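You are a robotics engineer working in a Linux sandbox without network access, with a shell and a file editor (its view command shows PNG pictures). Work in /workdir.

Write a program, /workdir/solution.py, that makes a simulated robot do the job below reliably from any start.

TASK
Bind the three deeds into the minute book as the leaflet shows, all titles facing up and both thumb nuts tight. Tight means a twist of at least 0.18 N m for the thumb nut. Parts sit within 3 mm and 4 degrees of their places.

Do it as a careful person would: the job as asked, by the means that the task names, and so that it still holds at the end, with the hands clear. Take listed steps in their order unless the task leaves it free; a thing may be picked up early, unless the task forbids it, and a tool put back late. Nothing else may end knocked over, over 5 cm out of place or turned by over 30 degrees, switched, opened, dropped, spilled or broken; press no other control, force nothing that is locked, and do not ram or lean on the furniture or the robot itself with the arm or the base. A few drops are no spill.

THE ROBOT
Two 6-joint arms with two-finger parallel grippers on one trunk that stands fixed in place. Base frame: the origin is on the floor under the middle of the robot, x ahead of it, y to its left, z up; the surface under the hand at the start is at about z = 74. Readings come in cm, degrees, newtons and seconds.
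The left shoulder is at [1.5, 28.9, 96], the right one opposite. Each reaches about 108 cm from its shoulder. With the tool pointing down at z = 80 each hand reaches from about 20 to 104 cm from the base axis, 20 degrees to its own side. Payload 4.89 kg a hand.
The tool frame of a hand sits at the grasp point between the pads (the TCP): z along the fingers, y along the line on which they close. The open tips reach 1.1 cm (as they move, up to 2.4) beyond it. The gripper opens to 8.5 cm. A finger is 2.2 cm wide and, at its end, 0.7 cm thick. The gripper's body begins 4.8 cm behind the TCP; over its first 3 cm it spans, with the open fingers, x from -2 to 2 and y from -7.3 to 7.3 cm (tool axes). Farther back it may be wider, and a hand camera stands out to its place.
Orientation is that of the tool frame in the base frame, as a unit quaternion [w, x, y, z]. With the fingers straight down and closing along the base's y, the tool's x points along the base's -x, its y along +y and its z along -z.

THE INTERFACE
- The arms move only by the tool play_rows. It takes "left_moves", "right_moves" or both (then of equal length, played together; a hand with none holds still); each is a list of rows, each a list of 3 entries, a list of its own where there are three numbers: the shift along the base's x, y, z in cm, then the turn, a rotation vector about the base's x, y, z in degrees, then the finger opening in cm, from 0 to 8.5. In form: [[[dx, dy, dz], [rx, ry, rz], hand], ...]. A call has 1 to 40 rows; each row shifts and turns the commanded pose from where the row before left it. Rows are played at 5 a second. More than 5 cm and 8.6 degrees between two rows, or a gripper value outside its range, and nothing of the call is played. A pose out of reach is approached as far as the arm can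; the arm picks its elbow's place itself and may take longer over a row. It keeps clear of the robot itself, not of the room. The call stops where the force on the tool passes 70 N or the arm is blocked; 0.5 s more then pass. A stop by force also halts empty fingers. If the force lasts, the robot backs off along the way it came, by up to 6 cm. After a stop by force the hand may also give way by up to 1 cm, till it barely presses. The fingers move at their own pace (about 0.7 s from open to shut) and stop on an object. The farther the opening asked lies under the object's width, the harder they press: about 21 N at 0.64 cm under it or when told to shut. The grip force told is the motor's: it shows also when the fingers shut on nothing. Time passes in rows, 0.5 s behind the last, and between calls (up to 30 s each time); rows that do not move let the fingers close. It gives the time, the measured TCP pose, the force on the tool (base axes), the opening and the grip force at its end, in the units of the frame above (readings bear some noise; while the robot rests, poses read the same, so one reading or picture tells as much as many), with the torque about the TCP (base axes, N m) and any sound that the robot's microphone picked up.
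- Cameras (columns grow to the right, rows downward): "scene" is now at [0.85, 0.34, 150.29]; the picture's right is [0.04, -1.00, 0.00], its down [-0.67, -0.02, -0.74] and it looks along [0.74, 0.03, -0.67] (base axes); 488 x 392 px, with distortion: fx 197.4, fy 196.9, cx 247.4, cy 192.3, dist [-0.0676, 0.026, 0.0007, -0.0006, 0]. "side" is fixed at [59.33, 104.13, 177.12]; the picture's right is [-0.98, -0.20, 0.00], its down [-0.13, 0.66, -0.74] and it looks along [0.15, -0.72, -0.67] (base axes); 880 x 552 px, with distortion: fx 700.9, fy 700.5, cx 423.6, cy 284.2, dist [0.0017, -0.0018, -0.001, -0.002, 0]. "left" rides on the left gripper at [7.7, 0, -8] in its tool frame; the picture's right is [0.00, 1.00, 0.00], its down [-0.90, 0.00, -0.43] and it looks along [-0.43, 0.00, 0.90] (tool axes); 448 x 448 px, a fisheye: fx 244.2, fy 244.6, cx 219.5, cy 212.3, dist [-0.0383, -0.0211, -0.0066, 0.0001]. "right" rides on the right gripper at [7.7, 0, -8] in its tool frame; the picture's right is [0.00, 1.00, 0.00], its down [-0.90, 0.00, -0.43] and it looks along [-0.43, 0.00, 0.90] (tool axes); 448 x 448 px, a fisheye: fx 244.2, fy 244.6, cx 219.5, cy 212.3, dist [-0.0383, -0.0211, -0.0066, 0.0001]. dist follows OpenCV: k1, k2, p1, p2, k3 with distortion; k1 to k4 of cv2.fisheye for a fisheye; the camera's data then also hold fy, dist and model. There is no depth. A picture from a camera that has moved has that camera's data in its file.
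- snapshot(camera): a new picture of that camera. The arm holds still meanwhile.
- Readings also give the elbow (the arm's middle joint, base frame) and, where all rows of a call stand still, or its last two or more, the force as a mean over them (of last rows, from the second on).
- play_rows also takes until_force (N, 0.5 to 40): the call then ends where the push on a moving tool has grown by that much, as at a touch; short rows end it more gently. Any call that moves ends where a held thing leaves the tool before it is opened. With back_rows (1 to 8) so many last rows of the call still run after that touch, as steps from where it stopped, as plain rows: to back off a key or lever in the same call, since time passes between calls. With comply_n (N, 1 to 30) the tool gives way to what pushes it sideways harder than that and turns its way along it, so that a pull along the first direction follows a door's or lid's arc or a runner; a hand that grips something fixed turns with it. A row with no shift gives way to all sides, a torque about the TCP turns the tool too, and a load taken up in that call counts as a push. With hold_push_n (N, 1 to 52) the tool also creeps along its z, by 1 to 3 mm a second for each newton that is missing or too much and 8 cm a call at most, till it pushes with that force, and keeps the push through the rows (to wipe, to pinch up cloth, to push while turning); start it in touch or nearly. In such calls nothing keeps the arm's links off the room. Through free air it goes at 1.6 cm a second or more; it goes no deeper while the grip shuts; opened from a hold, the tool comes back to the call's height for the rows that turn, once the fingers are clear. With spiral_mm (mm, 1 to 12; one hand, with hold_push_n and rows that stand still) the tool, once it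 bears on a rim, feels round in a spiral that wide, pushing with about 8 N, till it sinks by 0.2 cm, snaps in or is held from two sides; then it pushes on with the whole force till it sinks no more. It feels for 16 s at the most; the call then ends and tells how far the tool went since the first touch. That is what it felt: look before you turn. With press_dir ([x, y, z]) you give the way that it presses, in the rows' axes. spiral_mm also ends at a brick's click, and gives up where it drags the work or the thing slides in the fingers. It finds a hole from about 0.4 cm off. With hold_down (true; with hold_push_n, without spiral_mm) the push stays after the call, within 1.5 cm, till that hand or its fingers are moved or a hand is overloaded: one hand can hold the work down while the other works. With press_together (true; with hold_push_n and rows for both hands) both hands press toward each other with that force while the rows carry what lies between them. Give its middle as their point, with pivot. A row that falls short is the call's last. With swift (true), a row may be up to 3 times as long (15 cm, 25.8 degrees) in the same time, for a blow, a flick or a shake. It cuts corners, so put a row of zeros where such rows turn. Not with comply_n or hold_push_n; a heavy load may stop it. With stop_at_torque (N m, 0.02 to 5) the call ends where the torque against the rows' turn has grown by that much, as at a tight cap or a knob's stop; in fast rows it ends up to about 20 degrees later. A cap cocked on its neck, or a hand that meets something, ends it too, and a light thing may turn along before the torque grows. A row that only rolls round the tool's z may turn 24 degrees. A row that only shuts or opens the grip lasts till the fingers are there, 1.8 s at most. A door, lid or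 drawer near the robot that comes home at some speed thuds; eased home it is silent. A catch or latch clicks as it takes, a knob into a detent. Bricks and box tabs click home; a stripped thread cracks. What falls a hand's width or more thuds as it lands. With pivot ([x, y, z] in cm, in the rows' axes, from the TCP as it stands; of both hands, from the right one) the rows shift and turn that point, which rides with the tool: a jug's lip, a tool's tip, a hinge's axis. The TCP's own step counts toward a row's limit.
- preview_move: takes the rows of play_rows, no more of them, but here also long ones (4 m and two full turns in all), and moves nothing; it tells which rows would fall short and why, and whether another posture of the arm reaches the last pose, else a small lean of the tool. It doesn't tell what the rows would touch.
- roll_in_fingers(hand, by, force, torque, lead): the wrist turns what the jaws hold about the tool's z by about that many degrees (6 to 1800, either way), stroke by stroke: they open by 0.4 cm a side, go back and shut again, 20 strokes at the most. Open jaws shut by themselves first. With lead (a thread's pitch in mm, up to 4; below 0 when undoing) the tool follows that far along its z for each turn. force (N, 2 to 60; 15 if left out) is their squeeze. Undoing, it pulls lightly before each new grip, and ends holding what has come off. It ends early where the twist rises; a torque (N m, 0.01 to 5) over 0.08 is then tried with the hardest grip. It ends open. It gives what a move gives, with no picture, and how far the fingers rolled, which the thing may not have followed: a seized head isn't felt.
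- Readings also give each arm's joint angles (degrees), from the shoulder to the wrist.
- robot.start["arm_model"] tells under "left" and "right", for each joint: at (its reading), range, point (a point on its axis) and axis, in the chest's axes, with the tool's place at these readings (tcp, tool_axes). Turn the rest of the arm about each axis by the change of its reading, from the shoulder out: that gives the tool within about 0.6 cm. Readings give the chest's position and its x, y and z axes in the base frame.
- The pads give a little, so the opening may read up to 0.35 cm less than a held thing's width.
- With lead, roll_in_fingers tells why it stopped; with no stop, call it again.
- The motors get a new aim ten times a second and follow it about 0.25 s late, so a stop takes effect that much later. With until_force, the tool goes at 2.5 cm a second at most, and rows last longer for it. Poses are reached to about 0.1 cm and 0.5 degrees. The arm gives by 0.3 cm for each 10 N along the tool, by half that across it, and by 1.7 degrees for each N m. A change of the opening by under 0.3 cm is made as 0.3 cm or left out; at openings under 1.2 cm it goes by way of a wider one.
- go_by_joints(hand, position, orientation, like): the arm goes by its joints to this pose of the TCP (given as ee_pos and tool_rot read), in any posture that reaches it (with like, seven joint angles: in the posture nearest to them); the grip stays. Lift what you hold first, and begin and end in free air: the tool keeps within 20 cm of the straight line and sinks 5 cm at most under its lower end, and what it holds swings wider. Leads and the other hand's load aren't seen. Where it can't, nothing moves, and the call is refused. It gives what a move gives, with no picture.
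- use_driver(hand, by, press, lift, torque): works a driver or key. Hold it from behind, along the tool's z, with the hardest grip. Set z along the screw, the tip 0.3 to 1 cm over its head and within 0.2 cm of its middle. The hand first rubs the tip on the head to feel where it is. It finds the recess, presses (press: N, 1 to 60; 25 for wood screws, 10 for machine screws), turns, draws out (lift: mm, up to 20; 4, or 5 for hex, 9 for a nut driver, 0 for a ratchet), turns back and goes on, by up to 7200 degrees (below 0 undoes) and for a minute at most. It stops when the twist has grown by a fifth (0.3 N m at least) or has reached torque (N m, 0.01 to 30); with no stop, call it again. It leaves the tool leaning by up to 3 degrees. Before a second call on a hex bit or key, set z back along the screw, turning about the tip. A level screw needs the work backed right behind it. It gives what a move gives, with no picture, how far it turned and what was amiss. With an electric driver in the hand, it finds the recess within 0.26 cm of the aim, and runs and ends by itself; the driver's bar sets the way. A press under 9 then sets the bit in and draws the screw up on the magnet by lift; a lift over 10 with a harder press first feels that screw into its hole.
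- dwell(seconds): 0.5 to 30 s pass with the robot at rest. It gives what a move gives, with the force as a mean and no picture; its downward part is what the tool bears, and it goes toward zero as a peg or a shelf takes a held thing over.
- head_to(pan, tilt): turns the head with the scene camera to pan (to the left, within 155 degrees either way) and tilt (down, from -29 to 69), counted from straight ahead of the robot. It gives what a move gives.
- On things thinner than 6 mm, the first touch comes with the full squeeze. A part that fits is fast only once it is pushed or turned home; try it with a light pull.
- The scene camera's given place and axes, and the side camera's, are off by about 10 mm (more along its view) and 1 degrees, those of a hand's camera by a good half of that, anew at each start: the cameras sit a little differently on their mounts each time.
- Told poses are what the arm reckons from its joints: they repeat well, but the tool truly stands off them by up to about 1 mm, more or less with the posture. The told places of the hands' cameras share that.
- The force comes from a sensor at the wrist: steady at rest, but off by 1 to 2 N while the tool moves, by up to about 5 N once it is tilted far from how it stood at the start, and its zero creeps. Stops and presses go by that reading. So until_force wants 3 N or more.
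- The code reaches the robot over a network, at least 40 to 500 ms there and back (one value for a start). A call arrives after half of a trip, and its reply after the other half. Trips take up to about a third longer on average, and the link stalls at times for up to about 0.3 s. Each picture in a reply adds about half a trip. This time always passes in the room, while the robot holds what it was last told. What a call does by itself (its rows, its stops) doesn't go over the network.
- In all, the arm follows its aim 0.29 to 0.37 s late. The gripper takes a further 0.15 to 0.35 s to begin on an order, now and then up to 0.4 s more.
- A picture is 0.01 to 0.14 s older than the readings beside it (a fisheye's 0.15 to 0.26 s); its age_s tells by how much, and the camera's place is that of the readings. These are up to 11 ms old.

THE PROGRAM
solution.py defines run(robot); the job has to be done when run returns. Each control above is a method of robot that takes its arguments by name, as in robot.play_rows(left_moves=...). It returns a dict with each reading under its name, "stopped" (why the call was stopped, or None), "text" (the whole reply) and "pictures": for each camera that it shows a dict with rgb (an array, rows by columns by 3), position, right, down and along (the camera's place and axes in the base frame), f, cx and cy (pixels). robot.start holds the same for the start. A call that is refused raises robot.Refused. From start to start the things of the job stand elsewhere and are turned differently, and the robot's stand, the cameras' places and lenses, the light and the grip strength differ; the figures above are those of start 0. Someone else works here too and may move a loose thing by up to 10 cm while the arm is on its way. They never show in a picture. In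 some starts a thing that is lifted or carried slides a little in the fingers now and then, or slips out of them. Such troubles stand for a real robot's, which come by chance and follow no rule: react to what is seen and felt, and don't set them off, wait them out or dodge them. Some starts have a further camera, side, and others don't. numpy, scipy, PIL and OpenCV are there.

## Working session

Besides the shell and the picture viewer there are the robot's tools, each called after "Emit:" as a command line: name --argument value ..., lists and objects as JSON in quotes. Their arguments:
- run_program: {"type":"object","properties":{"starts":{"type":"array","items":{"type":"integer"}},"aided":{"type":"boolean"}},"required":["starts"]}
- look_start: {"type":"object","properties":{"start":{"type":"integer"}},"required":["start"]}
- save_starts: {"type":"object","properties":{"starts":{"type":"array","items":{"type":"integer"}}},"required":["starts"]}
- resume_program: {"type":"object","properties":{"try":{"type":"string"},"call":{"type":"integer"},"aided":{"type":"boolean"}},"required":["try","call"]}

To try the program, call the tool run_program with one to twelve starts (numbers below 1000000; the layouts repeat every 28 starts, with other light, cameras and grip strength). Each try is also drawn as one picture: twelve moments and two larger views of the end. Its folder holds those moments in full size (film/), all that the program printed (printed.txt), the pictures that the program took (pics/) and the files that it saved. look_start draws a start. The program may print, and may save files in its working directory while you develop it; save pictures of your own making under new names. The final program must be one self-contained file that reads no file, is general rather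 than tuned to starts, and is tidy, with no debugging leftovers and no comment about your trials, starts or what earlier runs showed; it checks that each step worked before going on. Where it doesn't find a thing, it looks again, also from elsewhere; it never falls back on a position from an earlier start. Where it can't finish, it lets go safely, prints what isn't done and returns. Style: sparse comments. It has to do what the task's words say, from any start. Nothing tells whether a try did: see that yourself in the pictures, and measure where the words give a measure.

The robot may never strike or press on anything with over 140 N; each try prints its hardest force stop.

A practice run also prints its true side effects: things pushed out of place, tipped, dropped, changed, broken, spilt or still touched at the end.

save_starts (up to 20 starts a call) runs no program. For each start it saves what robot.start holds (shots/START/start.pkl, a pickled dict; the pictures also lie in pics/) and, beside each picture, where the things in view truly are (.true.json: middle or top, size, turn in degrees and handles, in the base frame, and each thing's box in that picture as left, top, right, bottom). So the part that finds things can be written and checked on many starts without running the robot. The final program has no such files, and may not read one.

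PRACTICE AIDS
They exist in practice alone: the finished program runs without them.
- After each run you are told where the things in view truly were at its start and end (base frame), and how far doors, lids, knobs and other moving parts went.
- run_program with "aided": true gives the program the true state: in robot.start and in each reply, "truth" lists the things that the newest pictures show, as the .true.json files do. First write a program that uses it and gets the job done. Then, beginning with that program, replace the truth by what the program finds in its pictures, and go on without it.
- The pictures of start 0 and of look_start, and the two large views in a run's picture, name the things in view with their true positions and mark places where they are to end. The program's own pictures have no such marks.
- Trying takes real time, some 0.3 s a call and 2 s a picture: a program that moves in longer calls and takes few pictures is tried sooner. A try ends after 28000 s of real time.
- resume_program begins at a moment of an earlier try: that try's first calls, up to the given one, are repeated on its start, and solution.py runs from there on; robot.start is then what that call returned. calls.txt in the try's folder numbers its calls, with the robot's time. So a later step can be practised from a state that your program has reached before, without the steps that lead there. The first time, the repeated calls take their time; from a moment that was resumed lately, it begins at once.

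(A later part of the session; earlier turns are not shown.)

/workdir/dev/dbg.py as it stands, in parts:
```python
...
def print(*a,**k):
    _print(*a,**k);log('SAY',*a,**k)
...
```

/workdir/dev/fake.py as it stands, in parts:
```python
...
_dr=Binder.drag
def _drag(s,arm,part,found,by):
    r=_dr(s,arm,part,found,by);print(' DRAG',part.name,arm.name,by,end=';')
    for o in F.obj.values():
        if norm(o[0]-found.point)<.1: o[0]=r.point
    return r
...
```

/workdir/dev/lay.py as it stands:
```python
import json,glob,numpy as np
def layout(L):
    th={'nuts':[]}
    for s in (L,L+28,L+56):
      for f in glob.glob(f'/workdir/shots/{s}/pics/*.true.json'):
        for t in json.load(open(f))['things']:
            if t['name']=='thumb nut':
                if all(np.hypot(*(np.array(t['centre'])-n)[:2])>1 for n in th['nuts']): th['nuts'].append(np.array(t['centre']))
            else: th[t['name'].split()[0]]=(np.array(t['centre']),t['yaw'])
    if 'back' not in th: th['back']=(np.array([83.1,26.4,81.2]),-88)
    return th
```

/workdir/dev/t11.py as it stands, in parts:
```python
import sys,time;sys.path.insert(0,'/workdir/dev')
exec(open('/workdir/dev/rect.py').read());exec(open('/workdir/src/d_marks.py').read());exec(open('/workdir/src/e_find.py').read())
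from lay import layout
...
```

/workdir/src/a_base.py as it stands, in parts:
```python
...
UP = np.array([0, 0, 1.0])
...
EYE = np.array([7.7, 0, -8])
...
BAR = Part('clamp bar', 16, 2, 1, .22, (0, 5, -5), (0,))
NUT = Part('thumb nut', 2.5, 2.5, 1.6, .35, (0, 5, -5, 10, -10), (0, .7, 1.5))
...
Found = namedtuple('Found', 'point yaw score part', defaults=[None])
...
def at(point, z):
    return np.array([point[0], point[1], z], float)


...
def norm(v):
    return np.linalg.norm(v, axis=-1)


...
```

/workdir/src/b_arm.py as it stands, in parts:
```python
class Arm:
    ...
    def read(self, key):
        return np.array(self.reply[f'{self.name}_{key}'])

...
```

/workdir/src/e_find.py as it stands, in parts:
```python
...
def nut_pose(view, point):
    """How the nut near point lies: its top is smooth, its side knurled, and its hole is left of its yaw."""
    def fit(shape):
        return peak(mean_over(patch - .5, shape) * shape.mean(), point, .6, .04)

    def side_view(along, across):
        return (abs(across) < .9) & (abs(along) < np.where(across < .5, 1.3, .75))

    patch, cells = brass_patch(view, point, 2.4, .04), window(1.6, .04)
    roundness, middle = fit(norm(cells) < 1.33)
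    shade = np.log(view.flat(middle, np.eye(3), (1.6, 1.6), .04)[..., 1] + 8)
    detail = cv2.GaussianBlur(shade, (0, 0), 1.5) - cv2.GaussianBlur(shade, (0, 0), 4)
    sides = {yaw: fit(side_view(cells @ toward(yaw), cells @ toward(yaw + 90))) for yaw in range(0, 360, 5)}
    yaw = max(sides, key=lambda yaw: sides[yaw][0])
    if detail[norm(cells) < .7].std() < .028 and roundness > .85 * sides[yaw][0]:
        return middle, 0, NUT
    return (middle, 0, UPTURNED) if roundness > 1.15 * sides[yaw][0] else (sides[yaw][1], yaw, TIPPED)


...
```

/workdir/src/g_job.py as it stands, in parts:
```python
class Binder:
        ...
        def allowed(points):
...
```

```bash
cd /workdir && sed -n 290,545p src/g_job.py
```

```text
                     for width, turn in ((part.width, 0), (part.length, 90))]
        else:
            holds = [(part, range(0, 360, 15), range(0, 360, 15))]
        here, there = self.obstacles(near, found), self.obstacles(self.ready, found)
        for drag in (0, .5, 1, 1.5, 2, 3, 4, 6, 9, 12, 16, 20):
            point, plans = found.point + self.B @ [-drag, 0, part.low], []
            for arm, (hold, twists, ends) in product(arms, holds):
                ways = grasps(arm, point, hold.width + 1, twists, here, rolls=part.rolls, shifts=part.shifts)
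                for way, spot in product({way.lean: way for way in ways[::-1]}.values(), spots):
                    goal = self.place(*spot, COVER + part.low)
                    ground = goal + np.linspace(-.5, .5, 9)[:, None] * (part.length - 2.5) * self.B[:, 1]
                    if all(block.clearance(ground) > 2 for block in there if block.top[2] > goal[2]):
                        for end in grasps(arm, goal, hold.width + 1, ends, there, [way.lean])[:1]:
                            plans.append(Plan(way.cost + end.cost / 2 + .04 * norm(spot), arm, hold, drag, way, end))
            if plans:
                return min(plans, key=lambda plan: plan.cost)
        self.misses.append(found.point)
        raise Trouble(f'the {part.name} cannot be reached')

    def obstacles(self, parts, but):
        return self.furniture() + [block_of(other) for other in parts if norm(other.point - but.point) > 2]

    def drag(self, arm, found, by):
        """Draws a part toward the robot under the shut fingertips."""
        top, way = found.point + found.part.height * UP, -by * self.B[:, 0]
        poses = grasps(arm, top, 0, self.yaw + np.array([0, 90, -90]), self.furniture())
        if not poses:
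            raise Trouble(f'the {found.part.name} cannot be dragged clear')
        P, T = poses[0].P, poses[0].T
        arm.sweep(at(P, CARRY + 2.5), T, gap=.1)
        arm.travel((at(P, max(P[2] + 1, CARRY)), T))
        if 0 < arm.touch(P - .5 * UP, force=4) < .9:
            arm.move((arm.P - .1 * UP, T), (arm.P - .1 * UP + way, T), step=.4)
        arm.rise(CARRY + 2.5)
        return found._replace(point=found.point + way)

    def fetch(self, found, near):
        """Brings a part onto the cover, where the left hand can grip it at the slant that the posts need."""
        plan = self.plan_fetch(self.arms, found._replace(part=BAR if found.part is BAR else NUT), near)
        for _ in range(5):
            arm, found = plan.arm, self.look_closer(plan.arm, found, plan.start.twist)
            plan = self.plan_fetch(self.arms if found.part is TIPPED else [arm], found, near)
            if not plan.drag:
                break
            found = self.drag(plan.arm, found, plan.drag + .5)
        else:
            raise Trouble(f'the {found.part.name} did not come clear')
        arm, P, T, height = plan.arm, plan.end.P, plan.end.T, CARRY + 2.5 * (found.part is BAR)
        self.other(arm).park()
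        self.seize(arm, plan.hold, plan.start.P, plan.start.T)
        arm.rise(height)
        arm.sweep(at(P, height), T, step=2)
        arm.touch(P - .3 * UP, force=4, step=.25)
        arm.grip(plan.hold.width + 1.2)
        arm.rise(CARRY + 2.5)

    def gather(self):
        """Brings the nuts onto the cover first, out of the bar's way."""
        for _ in range(2):
            self.scan_cover()
            if sum(found.part is not BAR for found in self.ready) < 2:
                self.fetch(*self.scan_table(NUT))

    def tip_over(self, found, twist, leans):
        """Gives a nut on the cover a quarter turn, by rocking the hand from one lean to the other."""
        def pose(lean, height):
            T = leaning(twist, lean)
            return found.point + height * UP - T @ middle, T

        arm, after = self.left, NUT if found.part is TIPPED else TIPPED
        middle = [.3 * np.sign(leans[0]) * np.sign(after.height - found.part.height), 0, tip(NUT.width)]
        self.seize(arm, NUT, *pose(leans[0], found.part.height / 2 + .05))
        arm.travel(*(pose(lean, 2.3) for lean in np.linspace(*leans, 16)))
        arm.touch(pose(leans[1], after.height / 2 - .3)[0], force=4, step=.25)
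        arm.grip(NUT.width + 1)

    def staged(self, part, azimuth):
        """A part lying on the cover as the left hand needs it; it is fetched, shifted and righted until it does."""
        for _ in range(7):
            self.scan_cover()
            lying = [found for found in self.ready if (found.part is BAR) == (part is BAR)]
            if not lying:
                self.fetch(*self.scan_table(part))
                continue
            found = self.look_closer(self.left, lying[0], azimuth)
            if part is BAR:
                askew, twist, leans = (found.yaw - self.yaw) % 180 - 90, self.yaw + 90, [-45]
            elif found.part is NUT:
                askew, twist, leans = 0, azimuth, [35]
            else:
                askew = (found.yaw - self.yaw + 90) % 180 - 90
                twist, leans = self.yaw + 90 + askew, [40, -50] if toward(found.yaw) @ self.B[:, 0] > 0 else [-50, 40]
            ways = grasps(self.left, found.point + part.low * UP, part.width + 1, [twist], self.obstacles(self.ready, found), leans)
            if abs(askew) > 20 or len(ways) < len(leans):
                self.fetch(found, self.ready)
            elif found.part is part:
                return found
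            else:
                self.tip_over(found, twist, leans)
        raise Trouble(f'the {part.name} could not be laid ready')

    def thread_bar(self):
        arm, posts = self.left, self.place(9.3, 0, POST_TOP + HOVER + BAR.low)
        slants = [(self.B @ rot(y=-roll) @ leaning(-90, lean, 180), lean) for roll in range(15) for lean in (45, 40, 50, 55)]
        T, lean = max(slants, key=lambda slant: min(.7, arm.spare(pinch(posts, slant[0], 2), slant[0])))
        found = self.staged(BAR, self.yaw + 90)
        U = leaning((found.yaw - self.yaw) % 180 + self.yaw - 180, lean, 180)
        holes = (found.point + .5 * UP - self.seize(arm, BAR, pinch(found.point + BAR.low * UP, U, 2), U)) @ U
        P = self.place(9.3, 0, POST_TOP + 1.2) - T @ holes
        arm.rise(CARRY + 2.5)
        arm.sweep(at(P - 4 * self.B[:, 0], CARRY + 2.5), T)
        try:
            arm.travel((P - 2 * self.B[:, 0], T), (P, T), step=2)
            self.thread(arm, arm, holes, BAR.height, lambda: arm.give()[2], .2)
        except Trouble:
            arm.travel((P - 15 * self.B[:, 0], T))
            raise
        arm.grip(3.2)
        arm.rise(CARRY + 2.5)

    def fit_bar(self):
        """Threads the bar and presses it home with the fingertips; its height shows that the stack lies flat."""
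        if not self.barred:
            self.thread_bar()
        arm, top, self.barred = self.left, self.place(9.3, 0, BAR_TOP), True
        T = leaning(arm.bearing(top), 35)
        P = pinch(top, T, 0)
        arm.sweep(P + 4 * UP, T, gap=.1)
        short = arm.touch(P - .6 * UP, force=4, step=.25)
        drops, self.barred = [.35] * int((short - .6) / .35), short > 0
        home = self.barred and arm.feel_down(drops, lambda: arm.give()[2] > .2)
        arm.rise(CARRY + 2.5)
        if not home:
            raise Trouble('the clamp bar is not home')

    def start_nut(self, post, azimuth):
        """Takes a nut from the cover and starts it on the post's thread; gives the post's place as felt."""
        arm, T = self.left, leaning(azimuth + 20, 35)
        found = self.staged(NUT, azimuth + 20)
        held = self.seize(arm, NUT, pinch(found.point + NUT.low * UP, T, 2.5), T) - found.point
        above = post + held + 1.3 * UP
        arm.rise(above[2])
        for search_first in (False, True, True):
            arm.travel((above, T), step=2)
            arm.touch(post + held - .6 * UP, force=4, step=.25)
            if arm.read('finger_gap') < 2:
                break
            if search_first:
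                arm.move((arm.P, T), (arm.P, T), hold_push_n=6, spiral_mm=7, press_dir=[0, 0, -1])
            arm.P, arm.T = arm.measured()
            axis = at(arm.P - held, POST_TOP)
            arm.shift(-.25 * UP)
            arm.swivel(axis, azimuth - 30)
            seated = arm.measured()[0]
            axis = at(axis + seated - arm.P, POST_TOP)
            arm.move((seated + .35 * UP, arm.T))
            if arm.give()[2] < -.25:
                arm.move((seated, arm.T))
                arm.grip(3.3)
                return axis
        arm.travel((above, T), (self.place(-6, 0, above[2]), T), step=2)
        raise Trouble('the thumb nut did not catch the thread')

    def spin(self, axis, azimuth, cycles):
        """Runs the nut down by rubbing the open pads along it, each in turn."""
        T, R = leaning(azimuth, 35), rot(z=azimuth)
        centre = pinch(at(axis, BAR_TOP + .25), T, 2.5) - .1 * R[:, 0]
        orbit = [(centre + R @ [1.15 * np.cos(t), .7 * np.clip(1.6 * np.sin(t), -1, 1), 0], T) for t in np.arange(8) * np.pi / 4]
        self.left.swivel(axis, azimuth)
        self.left.move((centre, T), *orbit * cycles, orbit[0], (centre, T))

    def stroke(self, axis, azimuth):
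        """Grips and turns the nut; gives the post's place, bettered by how the hand gave way, and the twist felt."""
        def yielded():
            return arm.T[:, 1] * (arm.give() @ arm.T[:, 1])

        arm, T = self.left, leaning(azimuth + 40, 35)
        arm.swivel(axis, azimuth + 40, gap=3.3)
        arm.move((pinch(at(axis, BAR_TOP + .25), T, 2.5), T))
        if abs(arm.grip(0) - NUT.width) > .3:
            raise Trouble('the thumb nut is not on its post')
        axis = axis + yielded()
        arm.shift(yielded())
        arm.swivel(axis, azimuth - 40, step=4, stop_at_torque=MOST_TWIST)
        axis, twist, stalled = axis + yielded(), arm.read('torque')[2], 'torque' in str(arm.reply['stopped'])
        arm.grip(3.3)
        return axis, MOST_TWIST if stalled else twist - arm.read('torque')[2]

    def wring(self, axis, azimuth):
        """The last twists, with the fingers shutting on the move, which tightens beyond a weak grip's slip."""
        arm, T = self.left, leaning(azimuth + 40, 35)
        for _ in range(6):
            arm.swivel(axis, azimuth + 40, gap=6.5)
            arm.move((pinch(at(axis, BAR_TOP + .25), T, 2.5), T))
            arm.swivel(axis, azimuth - 40, step=8.1, turn=8.4, gap=0, stop_at_torque=MOST_TWIST)
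            strong = arm.read('grip_force') > 28
            arm.grip(3.3)
            if strong:
                break

    def screw(self, y):
        arm, post = self.left, self.place(9.3, y, POST_TOP)
        axis, azimuth, cycles, firm = post, arm.bearing(post), 25, 0
        if find_nut(self.scan_cover(), at(post, 83), .6):
            T = leaning(azimuth, 35)
            arm.sweep(pinch(post + 3 * UP, T, 2.5), T, gap=3.5)
            arm.touch(pinch(post, T, 2.5))
        else:
            axis = self.start_nut(post, azimuth)
        for _ in range(16):
            axis, twist = self.stroke(axis, azimuth)
            firm = firm + 1 if twist > .07 else 0
            if firm == 2 + (cycles > 4):
                self.wring(axis, azimuth)
                arm.rise(CARRY + 2.5)
                return
            if not firm:
                self.spin(axis, azimuth, cycles)
                cycles = 4
        raise Trouble('the thumb nut did not come tight')

    def attempt(self, step, *arguments, tries=5):
        """Does a step, and starts it anew after a mishap."""
        for left in range(tries)[::-1]:
            try:
                return step(*arguments)
            except (Trouble, self.left.robot.Refused) as trouble:
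                print(f'{trouble}; ' + ('trying again' if left else 'no more tries'))
                for arm in self.arms:
                    with suppress(Trouble):
                        self.let_go(arm)
                        arm.park()
        raise Trouble

    def withdraw(self):
        for arm in self.arms:
            arm.park()


def run(robot):
    job = Binder(robot)
    steps = [('find the book', job.survey), *((f'lay the {plate.name}', job.lay, plate) for plate in PLATES),
             ('gather the nuts', job.gather), ('fit the clamp bar', job.fit_bar),
             ('tighten the right nut', job.screw, -4), ('tighten the left nut', job.screw, 4), ('clear the hands', job.withdraw)]
    for i, (_, *step) in enumerate(steps):
        try:
            job.attempt(*step)
        except Trouble:
            if step != [job.gather]:
                print('Not done:', ', '.join(name for name, *_ in steps[i:]))
                return
    print('The deeds are bound and both nuts are tight.')
```

```bash
cd /workdir && cat dev/fake.py; echo ------; cat dev/dbg.py; echo ------; cat dev/dbg2.py; echo -----; cat dev/lib.py; echo ----; cat dev/t25.py; echo ----; cat dev/pre18.py
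```

```text
import sys,glob,pickle,time;sys.path.insert(0,'/workdir/dev')
from lay import layout
exec(''.join(open(f).read() for f in sorted(glob.glob('/workdir/src/*.py'))))
np.set_printoptions(precision=1,suppress=True,linewidth=200)
class Fake:
    class Refused(Exception): pass
    def __init__(s,L):
        s.start=pickle.load(open(f'/workdir/shots/{L}/start.pkl','rb'));s.th=th=layout(L);s.t=0;s.calls=0;s.pics=0
        s.a={n:Arm(s,n) for n in('left','right')};s.held={n:None for n in s.a};s.flip={n:1 for n in s.a};s.gap={n:8.5 for n in s.a}
        c,y=th['back'];s.book,s.yaw=at(c,BOARD),(y+180)%180-90
        s.obj={'bar':[at(th['clamp'][0],TABLE),th['clamp'][1],2]}
        for i,n in enumerate(th['nuts']): s.obj['nut%d'%i]=[at(n,TABLE),0,2.5]
        for p in PLATES:
            c,y=th[p.name.split()[0]];s.obj[p.name]=[at(c,p.top),(y+90)%180-90,p.thick-.1]
        s.warn=set();s.step=''
    def snapshot(s,camera):
        s.pics+=1;s.cam=camera;return {'pictures':{camera:None}}
    def play_rows(s,left_moves=None,right_moves=None,**o):
        s.calls+=1;text='';stopped=None
        for n,rows in(('left',left_moves),('right',right_moves)):
            if rows is None: continue
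            a=s.a[n];assert 1<=len(rows)<=40
            for by,ab,g in rows:
                assert norm(by)<=5 and norm(ab)<=8.6 and 0<=g<=8.5,(by,ab,g)
                if g==0 and s.gap[n]>0:
                    k=min(s.obj,key=lambda k:norm(s.obj[k][0]-a.P-1.5*a.T[:,2]))
                    if norm(s.obj[k][0]-a.P-1.5*a.T[:,2])<3.5: s.held[n]=(k,(s.obj[k][0]-a.P)@a.T,a.T.T@rot(z=s.obj[k][1]))
                if g>0 and s.held[n]:
                    k,p,R=s.held[n];s.obj[k][:2]=a.P+a.T@p,heading((a.T@R)[:,0]);s.held[n]=None
                    if k[:3] in('nut','bar') and s.obj[k][0][2]<81.8: s.obj[k][0][2]=COVER
                s.gap[n]=g
                a.P=a.P+by;a.T=rot(*ab)@a.T;s.t+=max(.2,norm(by)/2.5 if 'until_force' in o else 0)
                q,sp,h=a.solve(a.P,a.T,s.flip[n])
                if abs(q[5])<6 : s.near=True
                if abs(a.T[2,2])<.5 and abs(a.P[0]-50)<.1 and abs(abs(a.P[1])-28.6)<30:
                    s.flip[n]=1 if a.T[2,2]<0 else -1
                if sp<0: s.warn.add((s.step,n,'reach'))
                if abs(q[6])>175 and abs(q[5])>25: s.warn.add((s.step,n,'q7'))
                if not -95<q[1]<112 or q[3]>164: s.warn.add((s.step,n,'q2/4'))
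                pts=a.P+gripper_shape(max(g,1))@a.T.T
                bl={'plinth':Block(s.book-.3*UP,s.yaw,23.7,32.4),'table':Block(at(s.book,TABLE),0,200,200),'leaf':Block(at(s.book+rot(z=s.yaw)@[38,0,0],100),s.yaw,40,70)}
                for p in PLATES:
                    c=s.obj[p.name]
                    if c[0][2]>94 and not(s.held[n] and s.held[n][0]==p.name): bl[p.name]=Block(c[0],c[1],p.length,.6)
                for k,b in bl.items():
                    if b.clearance(pts)<0.1: s.warn.add((s.step,n,'hit',k))
                o2=s.a['left' if n=='right' else 'right']
                if norm(o2.P-12*o2.T[:,2]-a.P+12*a.T[:,2])<20: s.warn.add((s.step,n,'close'))
            s.t+=.8
            if 'stop_at_torque' in o: stopped='torque'
            if 'until_force' in o and s.step=='fit_bar' and g==.1: stopped='touch';a.P=a.P+.55*UP
        r={'stopped':stopped,'text':text,'time':s.t}
        for n,a in s.a.items():
            P=a.P.copy()
            if s.held[n] and s.held[n][0][:3]=='nut' and s.step=='screw' and len(left_moves)<3 and .3<left_moves[-1][0][2]<.39: P[2]-=.3
            r.update({n+'_ee_pos':P,n+'_tool_rot':np.roll(Rotation.from_matrix(a.T).as_quat(),1),n+'_torque':np.zeros(3),n+'_grip_force':21,n+'_contact_force':np.zeros(3),
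              n+'_finger_gap':s.obj[s.held[n][0]][2] if s.held[n] else s.gap[n],n+'_joint angles':a.solve(a.P,a.T,s.flip[n])[0]})
        return r
class View:
    def __init__(s,*a): pass
def find_board(view,c,r,y): return Found(F.book,F.yaw,1)
def fit_board(v,pose,fixed=False): return Found(F.book,F.yaw,1),np.zeros(6)
def find_cast(*a): return np.zeros(2)
def find_plate(view,plate,centre,reach,side):
    c,y,_=F.obj[plate.name];return Found(c,y,1.*(norm((c-centre)[:2])<reach*1.3))
def finder(key):
    def f(view,centre,reach,allowed=None):
        for k,(c,y,_) in F.obj.items():
            if k[:3]==key and abs(c[2]-centre[2])<.1 and np.abs(c-centre).max()<reach and (not allowed or allowed(c)): return Found(c.copy(),y%180,1)
    return f
find_nut,find_bar=finder('nut'),finder('bar')
def find_holes(view,centre,R,reach): return np.array([centre+R@[0,-4,0],centre+R@[0,4,0]])
Binder.shows=lambda *a:True
_tk=Binder.take
def _take(s,arm,part,P,T):
    if F.step[:5]=='fetch' and V: print('  take',part.name,arm.name,'tilt %.0f roll %.0f room %.1f'%(np.degrees(np.arccos(-T[2,2])),np.degrees(np.arcsin(T[2,1])),min(b.clearance(P+gripper_shape(part.width+1)@T.T) for b in s.furniture())),end=';')
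    return _tk(s,arm,part,P,T)
Binder.take=_take
_dr=Binder.drag
def _drag(s,arm,part,found,by):
    r=_dr(s,arm,part,found,by);print(' DRAG',part.name,arm.name,by,end=';')
    for o in F.obj.values():
        if norm(o[0]-found.point)<.1: o[0]=r.point
    return r
Binder.drag=_drag
_at=Binder.attempt
def _att(s,step,*a,**k):
    F.step=step.__name__+(' '+a[0].name if a and hasattr(a[0],'name') else '');t=time.process_time();t0=F.t;r=_at(s,step,*a,**k)
    if V: print('   ',F.step,'%.0fs cpu %.1f'%(F.t-t0,time.process_time()-t))
    return r
Binder.attempt=_att
V=len(sys.argv)==2
for L in map(int,sys.argv[1:]) if sys.argv[1:] else range(28):
    F=Fake(L);print('== layout',L,len(F.th['nuts']),'nuts');run(F);print('t %.0f calls %d pics %d'%(F.t,F.calls,F.pics),sorted(F.warn),flush=True)
------


import pickle as _pk, time as _time, traceback as _tb
np.set_printoptions(precision=2, suppress=True, linewidth=220)
_N=[0];TRUTH={};VERB=[True];NUTS=[]
_print=print;_LOG=open('log.txt','w')
def log(*a,**k):
    k.pop('flush',0);_print(*a,file=_LOG,flush=True,**k)
def print(*a,**k):
    _print(*a,**k);log('SAY',*a,**k)
def _truth(r):
    for t in r.get('truth') or []: TRUTH[t['name']]=t
    n=[t for t in r.get('truth') or [] if t['name']=='thumb nut']
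    if n: NUTS[:]=n
Part.__repr__=lambda s:s.name
_move=Arm.move
_SKIP=('left_','right_','time','chest','head','left joints','right joints','stops so')
def _mv(s,*way,**kw):
    ok=_move(s,*way,**kw);r=s.reply;h=s.name
    _truth(r)
    P,T=s.measured()
    log('  t=%.0f'%r['time'],h[0],P,'dP',P-s.P,'dR',turn_of(T@s.T.T).round(1),'F',r[h+'_contact_force'],'M',r[h+'_torque'],'g',r[h+'_finger_gap'],r[h+'_grip_force'],*(['NOTOK q',np.round(r[h+'_joint angles']).astype(int)] if not ok else []),
          *[l for l in r['text'].split('\n') if not l.startswith(_SKIP)])
    return ok
Arm.move=_mv
def _look(s,name=''):
    r=s.robot.snapshot(camera=s.name);p=r['pictures'][s.name]
    _truth(r)
    n='v%03d%s'%(_N[0],name);_N[0]+=1
    _pk.dump({'pic':p,'mount':s.mount,'cast':s.cast,'P':s.P,'T':s.T,'hand':s.name,'truth':r.get('truth')},open(n+'.pkl','wb'))
    cv2.imwrite(n+'.png',p['rgb'][:,:,::-1]);log('LOOK',n,s.name,'|',*['%s %s y%.1f t%.1f z%s;'%(t['name'],t['centre'],t['yaw'],t['tilt'],t.get('foot_top_z')) for t in r.get('truth') or [] if t['name'].split()[0] in('thumb','clamp','back','yellow','green','blue','red')]);return View(p,s.mount,s.cast)
Arm.look=_look
def _log(f):
    def g(*a,**k):
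        t=_time.process_time();r=f(*a,**k);log('FIND',f.__name__,*[x.name for x in a if isinstance(x,(Plate,Part))],str(r).replace('\n',' ').replace('np.float64','').replace('array',''),'%.1fs'%(_time.process_time()-t));return r
    return g
find_plate,find_nut,find_bar,find_holes,fit_board,find_cast=map(_log,(find_plate,find_nut,find_bar,find_holes,fit_board,find_cast))
def side(robot,name):
    r=robot.snapshot(camera='side');cv2.imwrite(name+'.png',r['pictures']['side']['rgb'][:,:,::-1])
    return r.get('truth')


------


def _step(f):
    def g(s,*a,**k):
        log('STEP',f.__name__,*[x.name if hasattr(x,'name') else x.part and x.part.name if isinstance(x,Found) else x for x in a if not isinstance(x,(list,np.ndarray)) and not callable(x)],'t=%.0f'%max(x.reply['time'] for x in s.arms),flush=True)
        r=f(s,*a,**k)
        _pk.dump({'job':{k:v for k,v in s.__dict__.items() if k in('book','yaw','B')},'racks':{k:{n:tuple(p) for n,p in v.items()} for k,v in s.racks.items()},'cal':[(x.mount,x.cast) for x in s.arms]},open('state.pkl','wb'))
        return r
    return g
for _n in ('survey','lay','draw_nearer','fetch','fit_bar','screw','start_nut','spin','seize','tip_over','drag','staged','thread','thread_bar','wring'):
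    if hasattr(Binder,_n): setattr(Binder,_n,_step(getattr(Binder,_n)))

_stroke=Binder.stroke;_wring=Binder.wring
def _nutyaw(s,axis):
    if 'truth' not in s.left.robot.start: return None
    for c in('side','scene'):
        try: r=s.left.robot.snapshot(camera=c)
        except s.left.robot.Refused: continue
        n=[t for t in r.get('truth') or [] if t['name']=='thumb nut' and norm(np.array(t['centre'])-axis)<2]
        if n: return n[0]['yaw'],n[0]['centre']
def _st(s,axis,az):
    r=_stroke(s,axis,az);log('STROKE',r[0],round(r[1],2),_nutyaw(s,axis));return r
def _wr(s,axis,az):
    _wring(s,axis,az);log('WRUNG',_nutyaw(s,axis))
Binder.stroke=_st;Binder.wring=_wr
-----
import sys,glob,pickle,json,time;sys.path.insert(0,'/workdir/dev')
exec(''.join(open(f).read() for f in sorted(glob.glob('/workdir/src/*.py'))))
np.set_printoptions(precision=2,suppress=True,linewidth=200)
def load(f):
    d=pickle.load(open(f,'rb'));v=View(d['pic'],d['mount'],d.get('cast',np.zeros(2)));v.d=d;v.name=f.split('/')[-2][4:].replace('start','')+' '+f.split('/')[-1][:-4];return v
def V(run,n): return load(glob.glob(f'/workdir/runs/{run}/v{n:03d}*.pkl')[0])
def truth(v,key): return [t for t in v.d['truth'] or [] if key in t['name']]
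def sheet(ims,cols,out,names=None):
    H=max(i.shape[0] for i in ims)+2;W=max(i.shape[1] for i in ims)+2
    M=np.zeros((-(-len(ims)//cols)*H,cols*W,3),np.uint8)
    for k,i in enumerate(ims):
        i=np.ascontiguousarray(i.clip(0,255).astype(np.uint8))
        if i.ndim==2: i=cv2.cvtColor(i,cv2.COLOR_GRAY2RGB)
        if names: cv2.putText(i,names[k],(3,12),0,.4,(255,0,255),1)
        M[k//cols*H:k//cols*H+i.shape[0],k%cols*W:k%cols*W+i.shape[1]]=i
    cv2.imwrite(out,M[:,:,::-1])
----
exec(open('/workdir/dev/lib.py').read())
from multiprocessing import Pool
def one(f):
    v=load(f);out=[]
    for t in truth(v,'thumb'):
        c=np.array(t['centre']);ray=c-v.eye;d=norm(ray);ang=np.degrees(np.arccos(-ray[2]/d))
        if d>30 or ang>30 or c[2]>83 or not 2.4<v.d['T'][2,2]*-3<3.1 or v.d['P'][2]>97 or norm(v.pixels(c)-v.middle)>170: continue
        kind='tipped nut' if 45<t['tilt']<135 else 'upturned nut' if t['tilt']>135 else 'thumb nut'
        g=COVER if c[2]>80 else 75 if c[2]>75.7 else TABLE
        v.depth=v.rough=0
        r=find_nut(v,at(c,g)+[.5,-.3,0],2)
        out.append((v.name,kind,g,round(ang),r and r.part.name,r and (r.point-c)[:2],r and r.yaw,r and r.score,v.depth,v.flat(c,np.eye(3),(3,3),.05),brass_patch(v,c,3,.05)*255,v.rough))
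    return out
fs=sorted(glob.glob('/workdir/runs/03[2-9]*/v*.pkl'))+sorted(glob.glob('/workdir/runs/025*/v*.pkl'))
R=sum(Pool(8).map(one,fs),[])
bad=[]
for kind in('thumb nut','upturned nut','tipped nut'):
  for g in (TABLE,75,COVER):
    q=[r for r in R if r[1]==kind and r[2]==g];ok=[r for r in q if r[4]==kind]
    if not q: continue
    e=np.array([norm(r[5]) for r in ok])
    if not ok: print(kind,g,'0 /',len(q))
    else: print(kind,g,len(ok),'/',len(q),'err mean %.2f max %.2f'%(e.mean(),e.max()),'score min %.2f'%min(r[7] for r in ok),'depth %.2f..%.2f'%(min(r[8] for r in ok),max(r[8] for r in ok)),'rough',np.quantile([r[11]*100 for r in q],[0,.1,.9,1]))
    bad+=[r for r in q if r[4]!=kind or norm(r[5])>.45]
for r in bad: print(r[:9])
ims,names=[],[]
for r in bad+[r for r in R if r[4]=='tipped nut']:
    im=np.ascontiguousarray(r[9].astype(np.uint8))
    if r[4]=='tipped nut':
        p=r[5]/.05+60;q=p+toward(r[6]+90)[:2]*45
        cv2.line(im,(int(p[1]),int(p[0])),(int(q[1]),int(q[0])),(0,255,255),1)
    ims+=[im]+([r[10]] if any(r is b for b in bad) else []);names+=[r[0]]+([''] if any(r is b for b in bad) else [])
sheet(ims,12,'/workdir/w/m4.png',names)
----


def restore(robot,run):
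    d=_pk.load(open(f'/workdir/runs/{run}/state.pkl','rb'));job=Binder(robot);job.__dict__.update(d['job'])
    job.racks={k:{n:Found(*p) for n,p in v.items()} for k,v in d['racks'].items()}
    for a,(m,c) in zip(job.arms,d['cal']):
        a.mount,a.cast=m,c;g=float(a.read('finger_gap'));a.gap=0 if a.read('grip_force')>5 else round(g,1)
    return job

def run(robot):
    y=robot.start['left_ee_pos'][1]
    name='025_start0' if y<3 else '025_start22' if y<13 else '025_start7'
    job=restore(robot,name);L=job.left
    axis=job.place(9.3,-4,POST_TOP);az=L.bearing(axis)
    cams=['side','scene','left','right']
    def yaw():
        def near(r): return [t for t in r.get('truth') or [] if t['name']=='thumb nut' and norm(np.array(t['centre'])-axis)<2]
        n=near(L.reply)
        for c in list(cams):
            if n: break
            try: r=robot.snapshot(camera=c)
            except robot.Refused: cams.remove(c);continue
            n=near(r);log('cam',c,[t['name'] for t in r.get('truth') or []], 'truth' in r)
            if n: cams.remove(c);cams.insert(0,c)
        return n[0]['yaw'] if n else None
    def mz(): return float(L.read('torque')[2])
```

```bash
cd /workdir && python3 - <<'E'
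import re
s=open('src/e_find.py').read()
s=s.replace("if detail[norm(cells) < .7].std() < .028 and roundness > .85 * sides[yaw][0]:","if detail[norm(cells) < .7].std() < .028:")
open('src/e_find.py','w').write(s)
s=open('dev/fake.py').read()
s=s.replace("""class View:
    def __init__(s,*a): pass""","""class View:
    def __init__(s,*a): a=F.a[F.cam];s.eye=a.P+a.T@EYE""")
s=s.replace("""(not allowed or allowed(c)): return Found(c.copy(),y%180,1)""","""(not allowed or allowed((c+1.1*UP)[None,None])[0,0]): return Found(at(c,centre[2]),y%180 if key=='bar' else y%360,1,BAR if key=='bar' else F.kind.get(k,NUT))""")
s=s.replace("abs(c[2]-centre[2])<.1 and np.abs(c-centre).max()<reach","-.1<c[2]-centre[2]<1.05 and np.abs(c-centre)[:2].max()<reach")
s=s.replace("s.warn=set();s.step=''","s.warn=set();s.step='';s.kind={}")
s=s.replace("_tk=Binder.take","_tk=Binder.seize").replace("Binder.take=_take","Binder.seize=_take").replace("if F.step[:5]=='fetch' and V:","if V:")
s=s.replace("""def _drag(s,arm,part,found,by):
    r=_dr(s,arm,part,found,by);print(' DRAG',part.name""","""def _drag(s,arm,found,by):
    r=_dr(s,arm,found,by);print(' DRAG',found.part.name""")
open('dev/fake.py','w').write(s)
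E
time python3 dev/fake.py 0
```

```text
== layout 0 2 nutsTraceback (most recent call last):
  File "/workdir/dev/fake.py", line 94, in <module>
    F=Fake(L);print('== layout',L,len(F.th['nuts']),'nuts');run(F);print('t %.0f calls %d pics %d'%(F.t,F.calls,F.pics),sorted(F.warn),flush=True)
                                                            ~~~^^^
  File "<string>", line 1110, in run
  File "/workdir/dev/fake.py", line 88, in _att
    F.step=step.__name__+(' '+a[0].name if a and hasattr(a[0],'name') else '');t=time.process_time();t0=F.t;r=_at(s,step,*a,**k)
                                                                                                              ~~~^^^^^^^^^^^^^^^
  File "<string>", line 1089, in attempt
  File "<string>", line 614, in survey
  File "<string>", line 614, in <genexpr>
TypeError: unsupported operand type(s) for +: 'NoneType' and 'NoneType'

real	0m0.486s
user	0m0.604s
sys	0m0.059s
```

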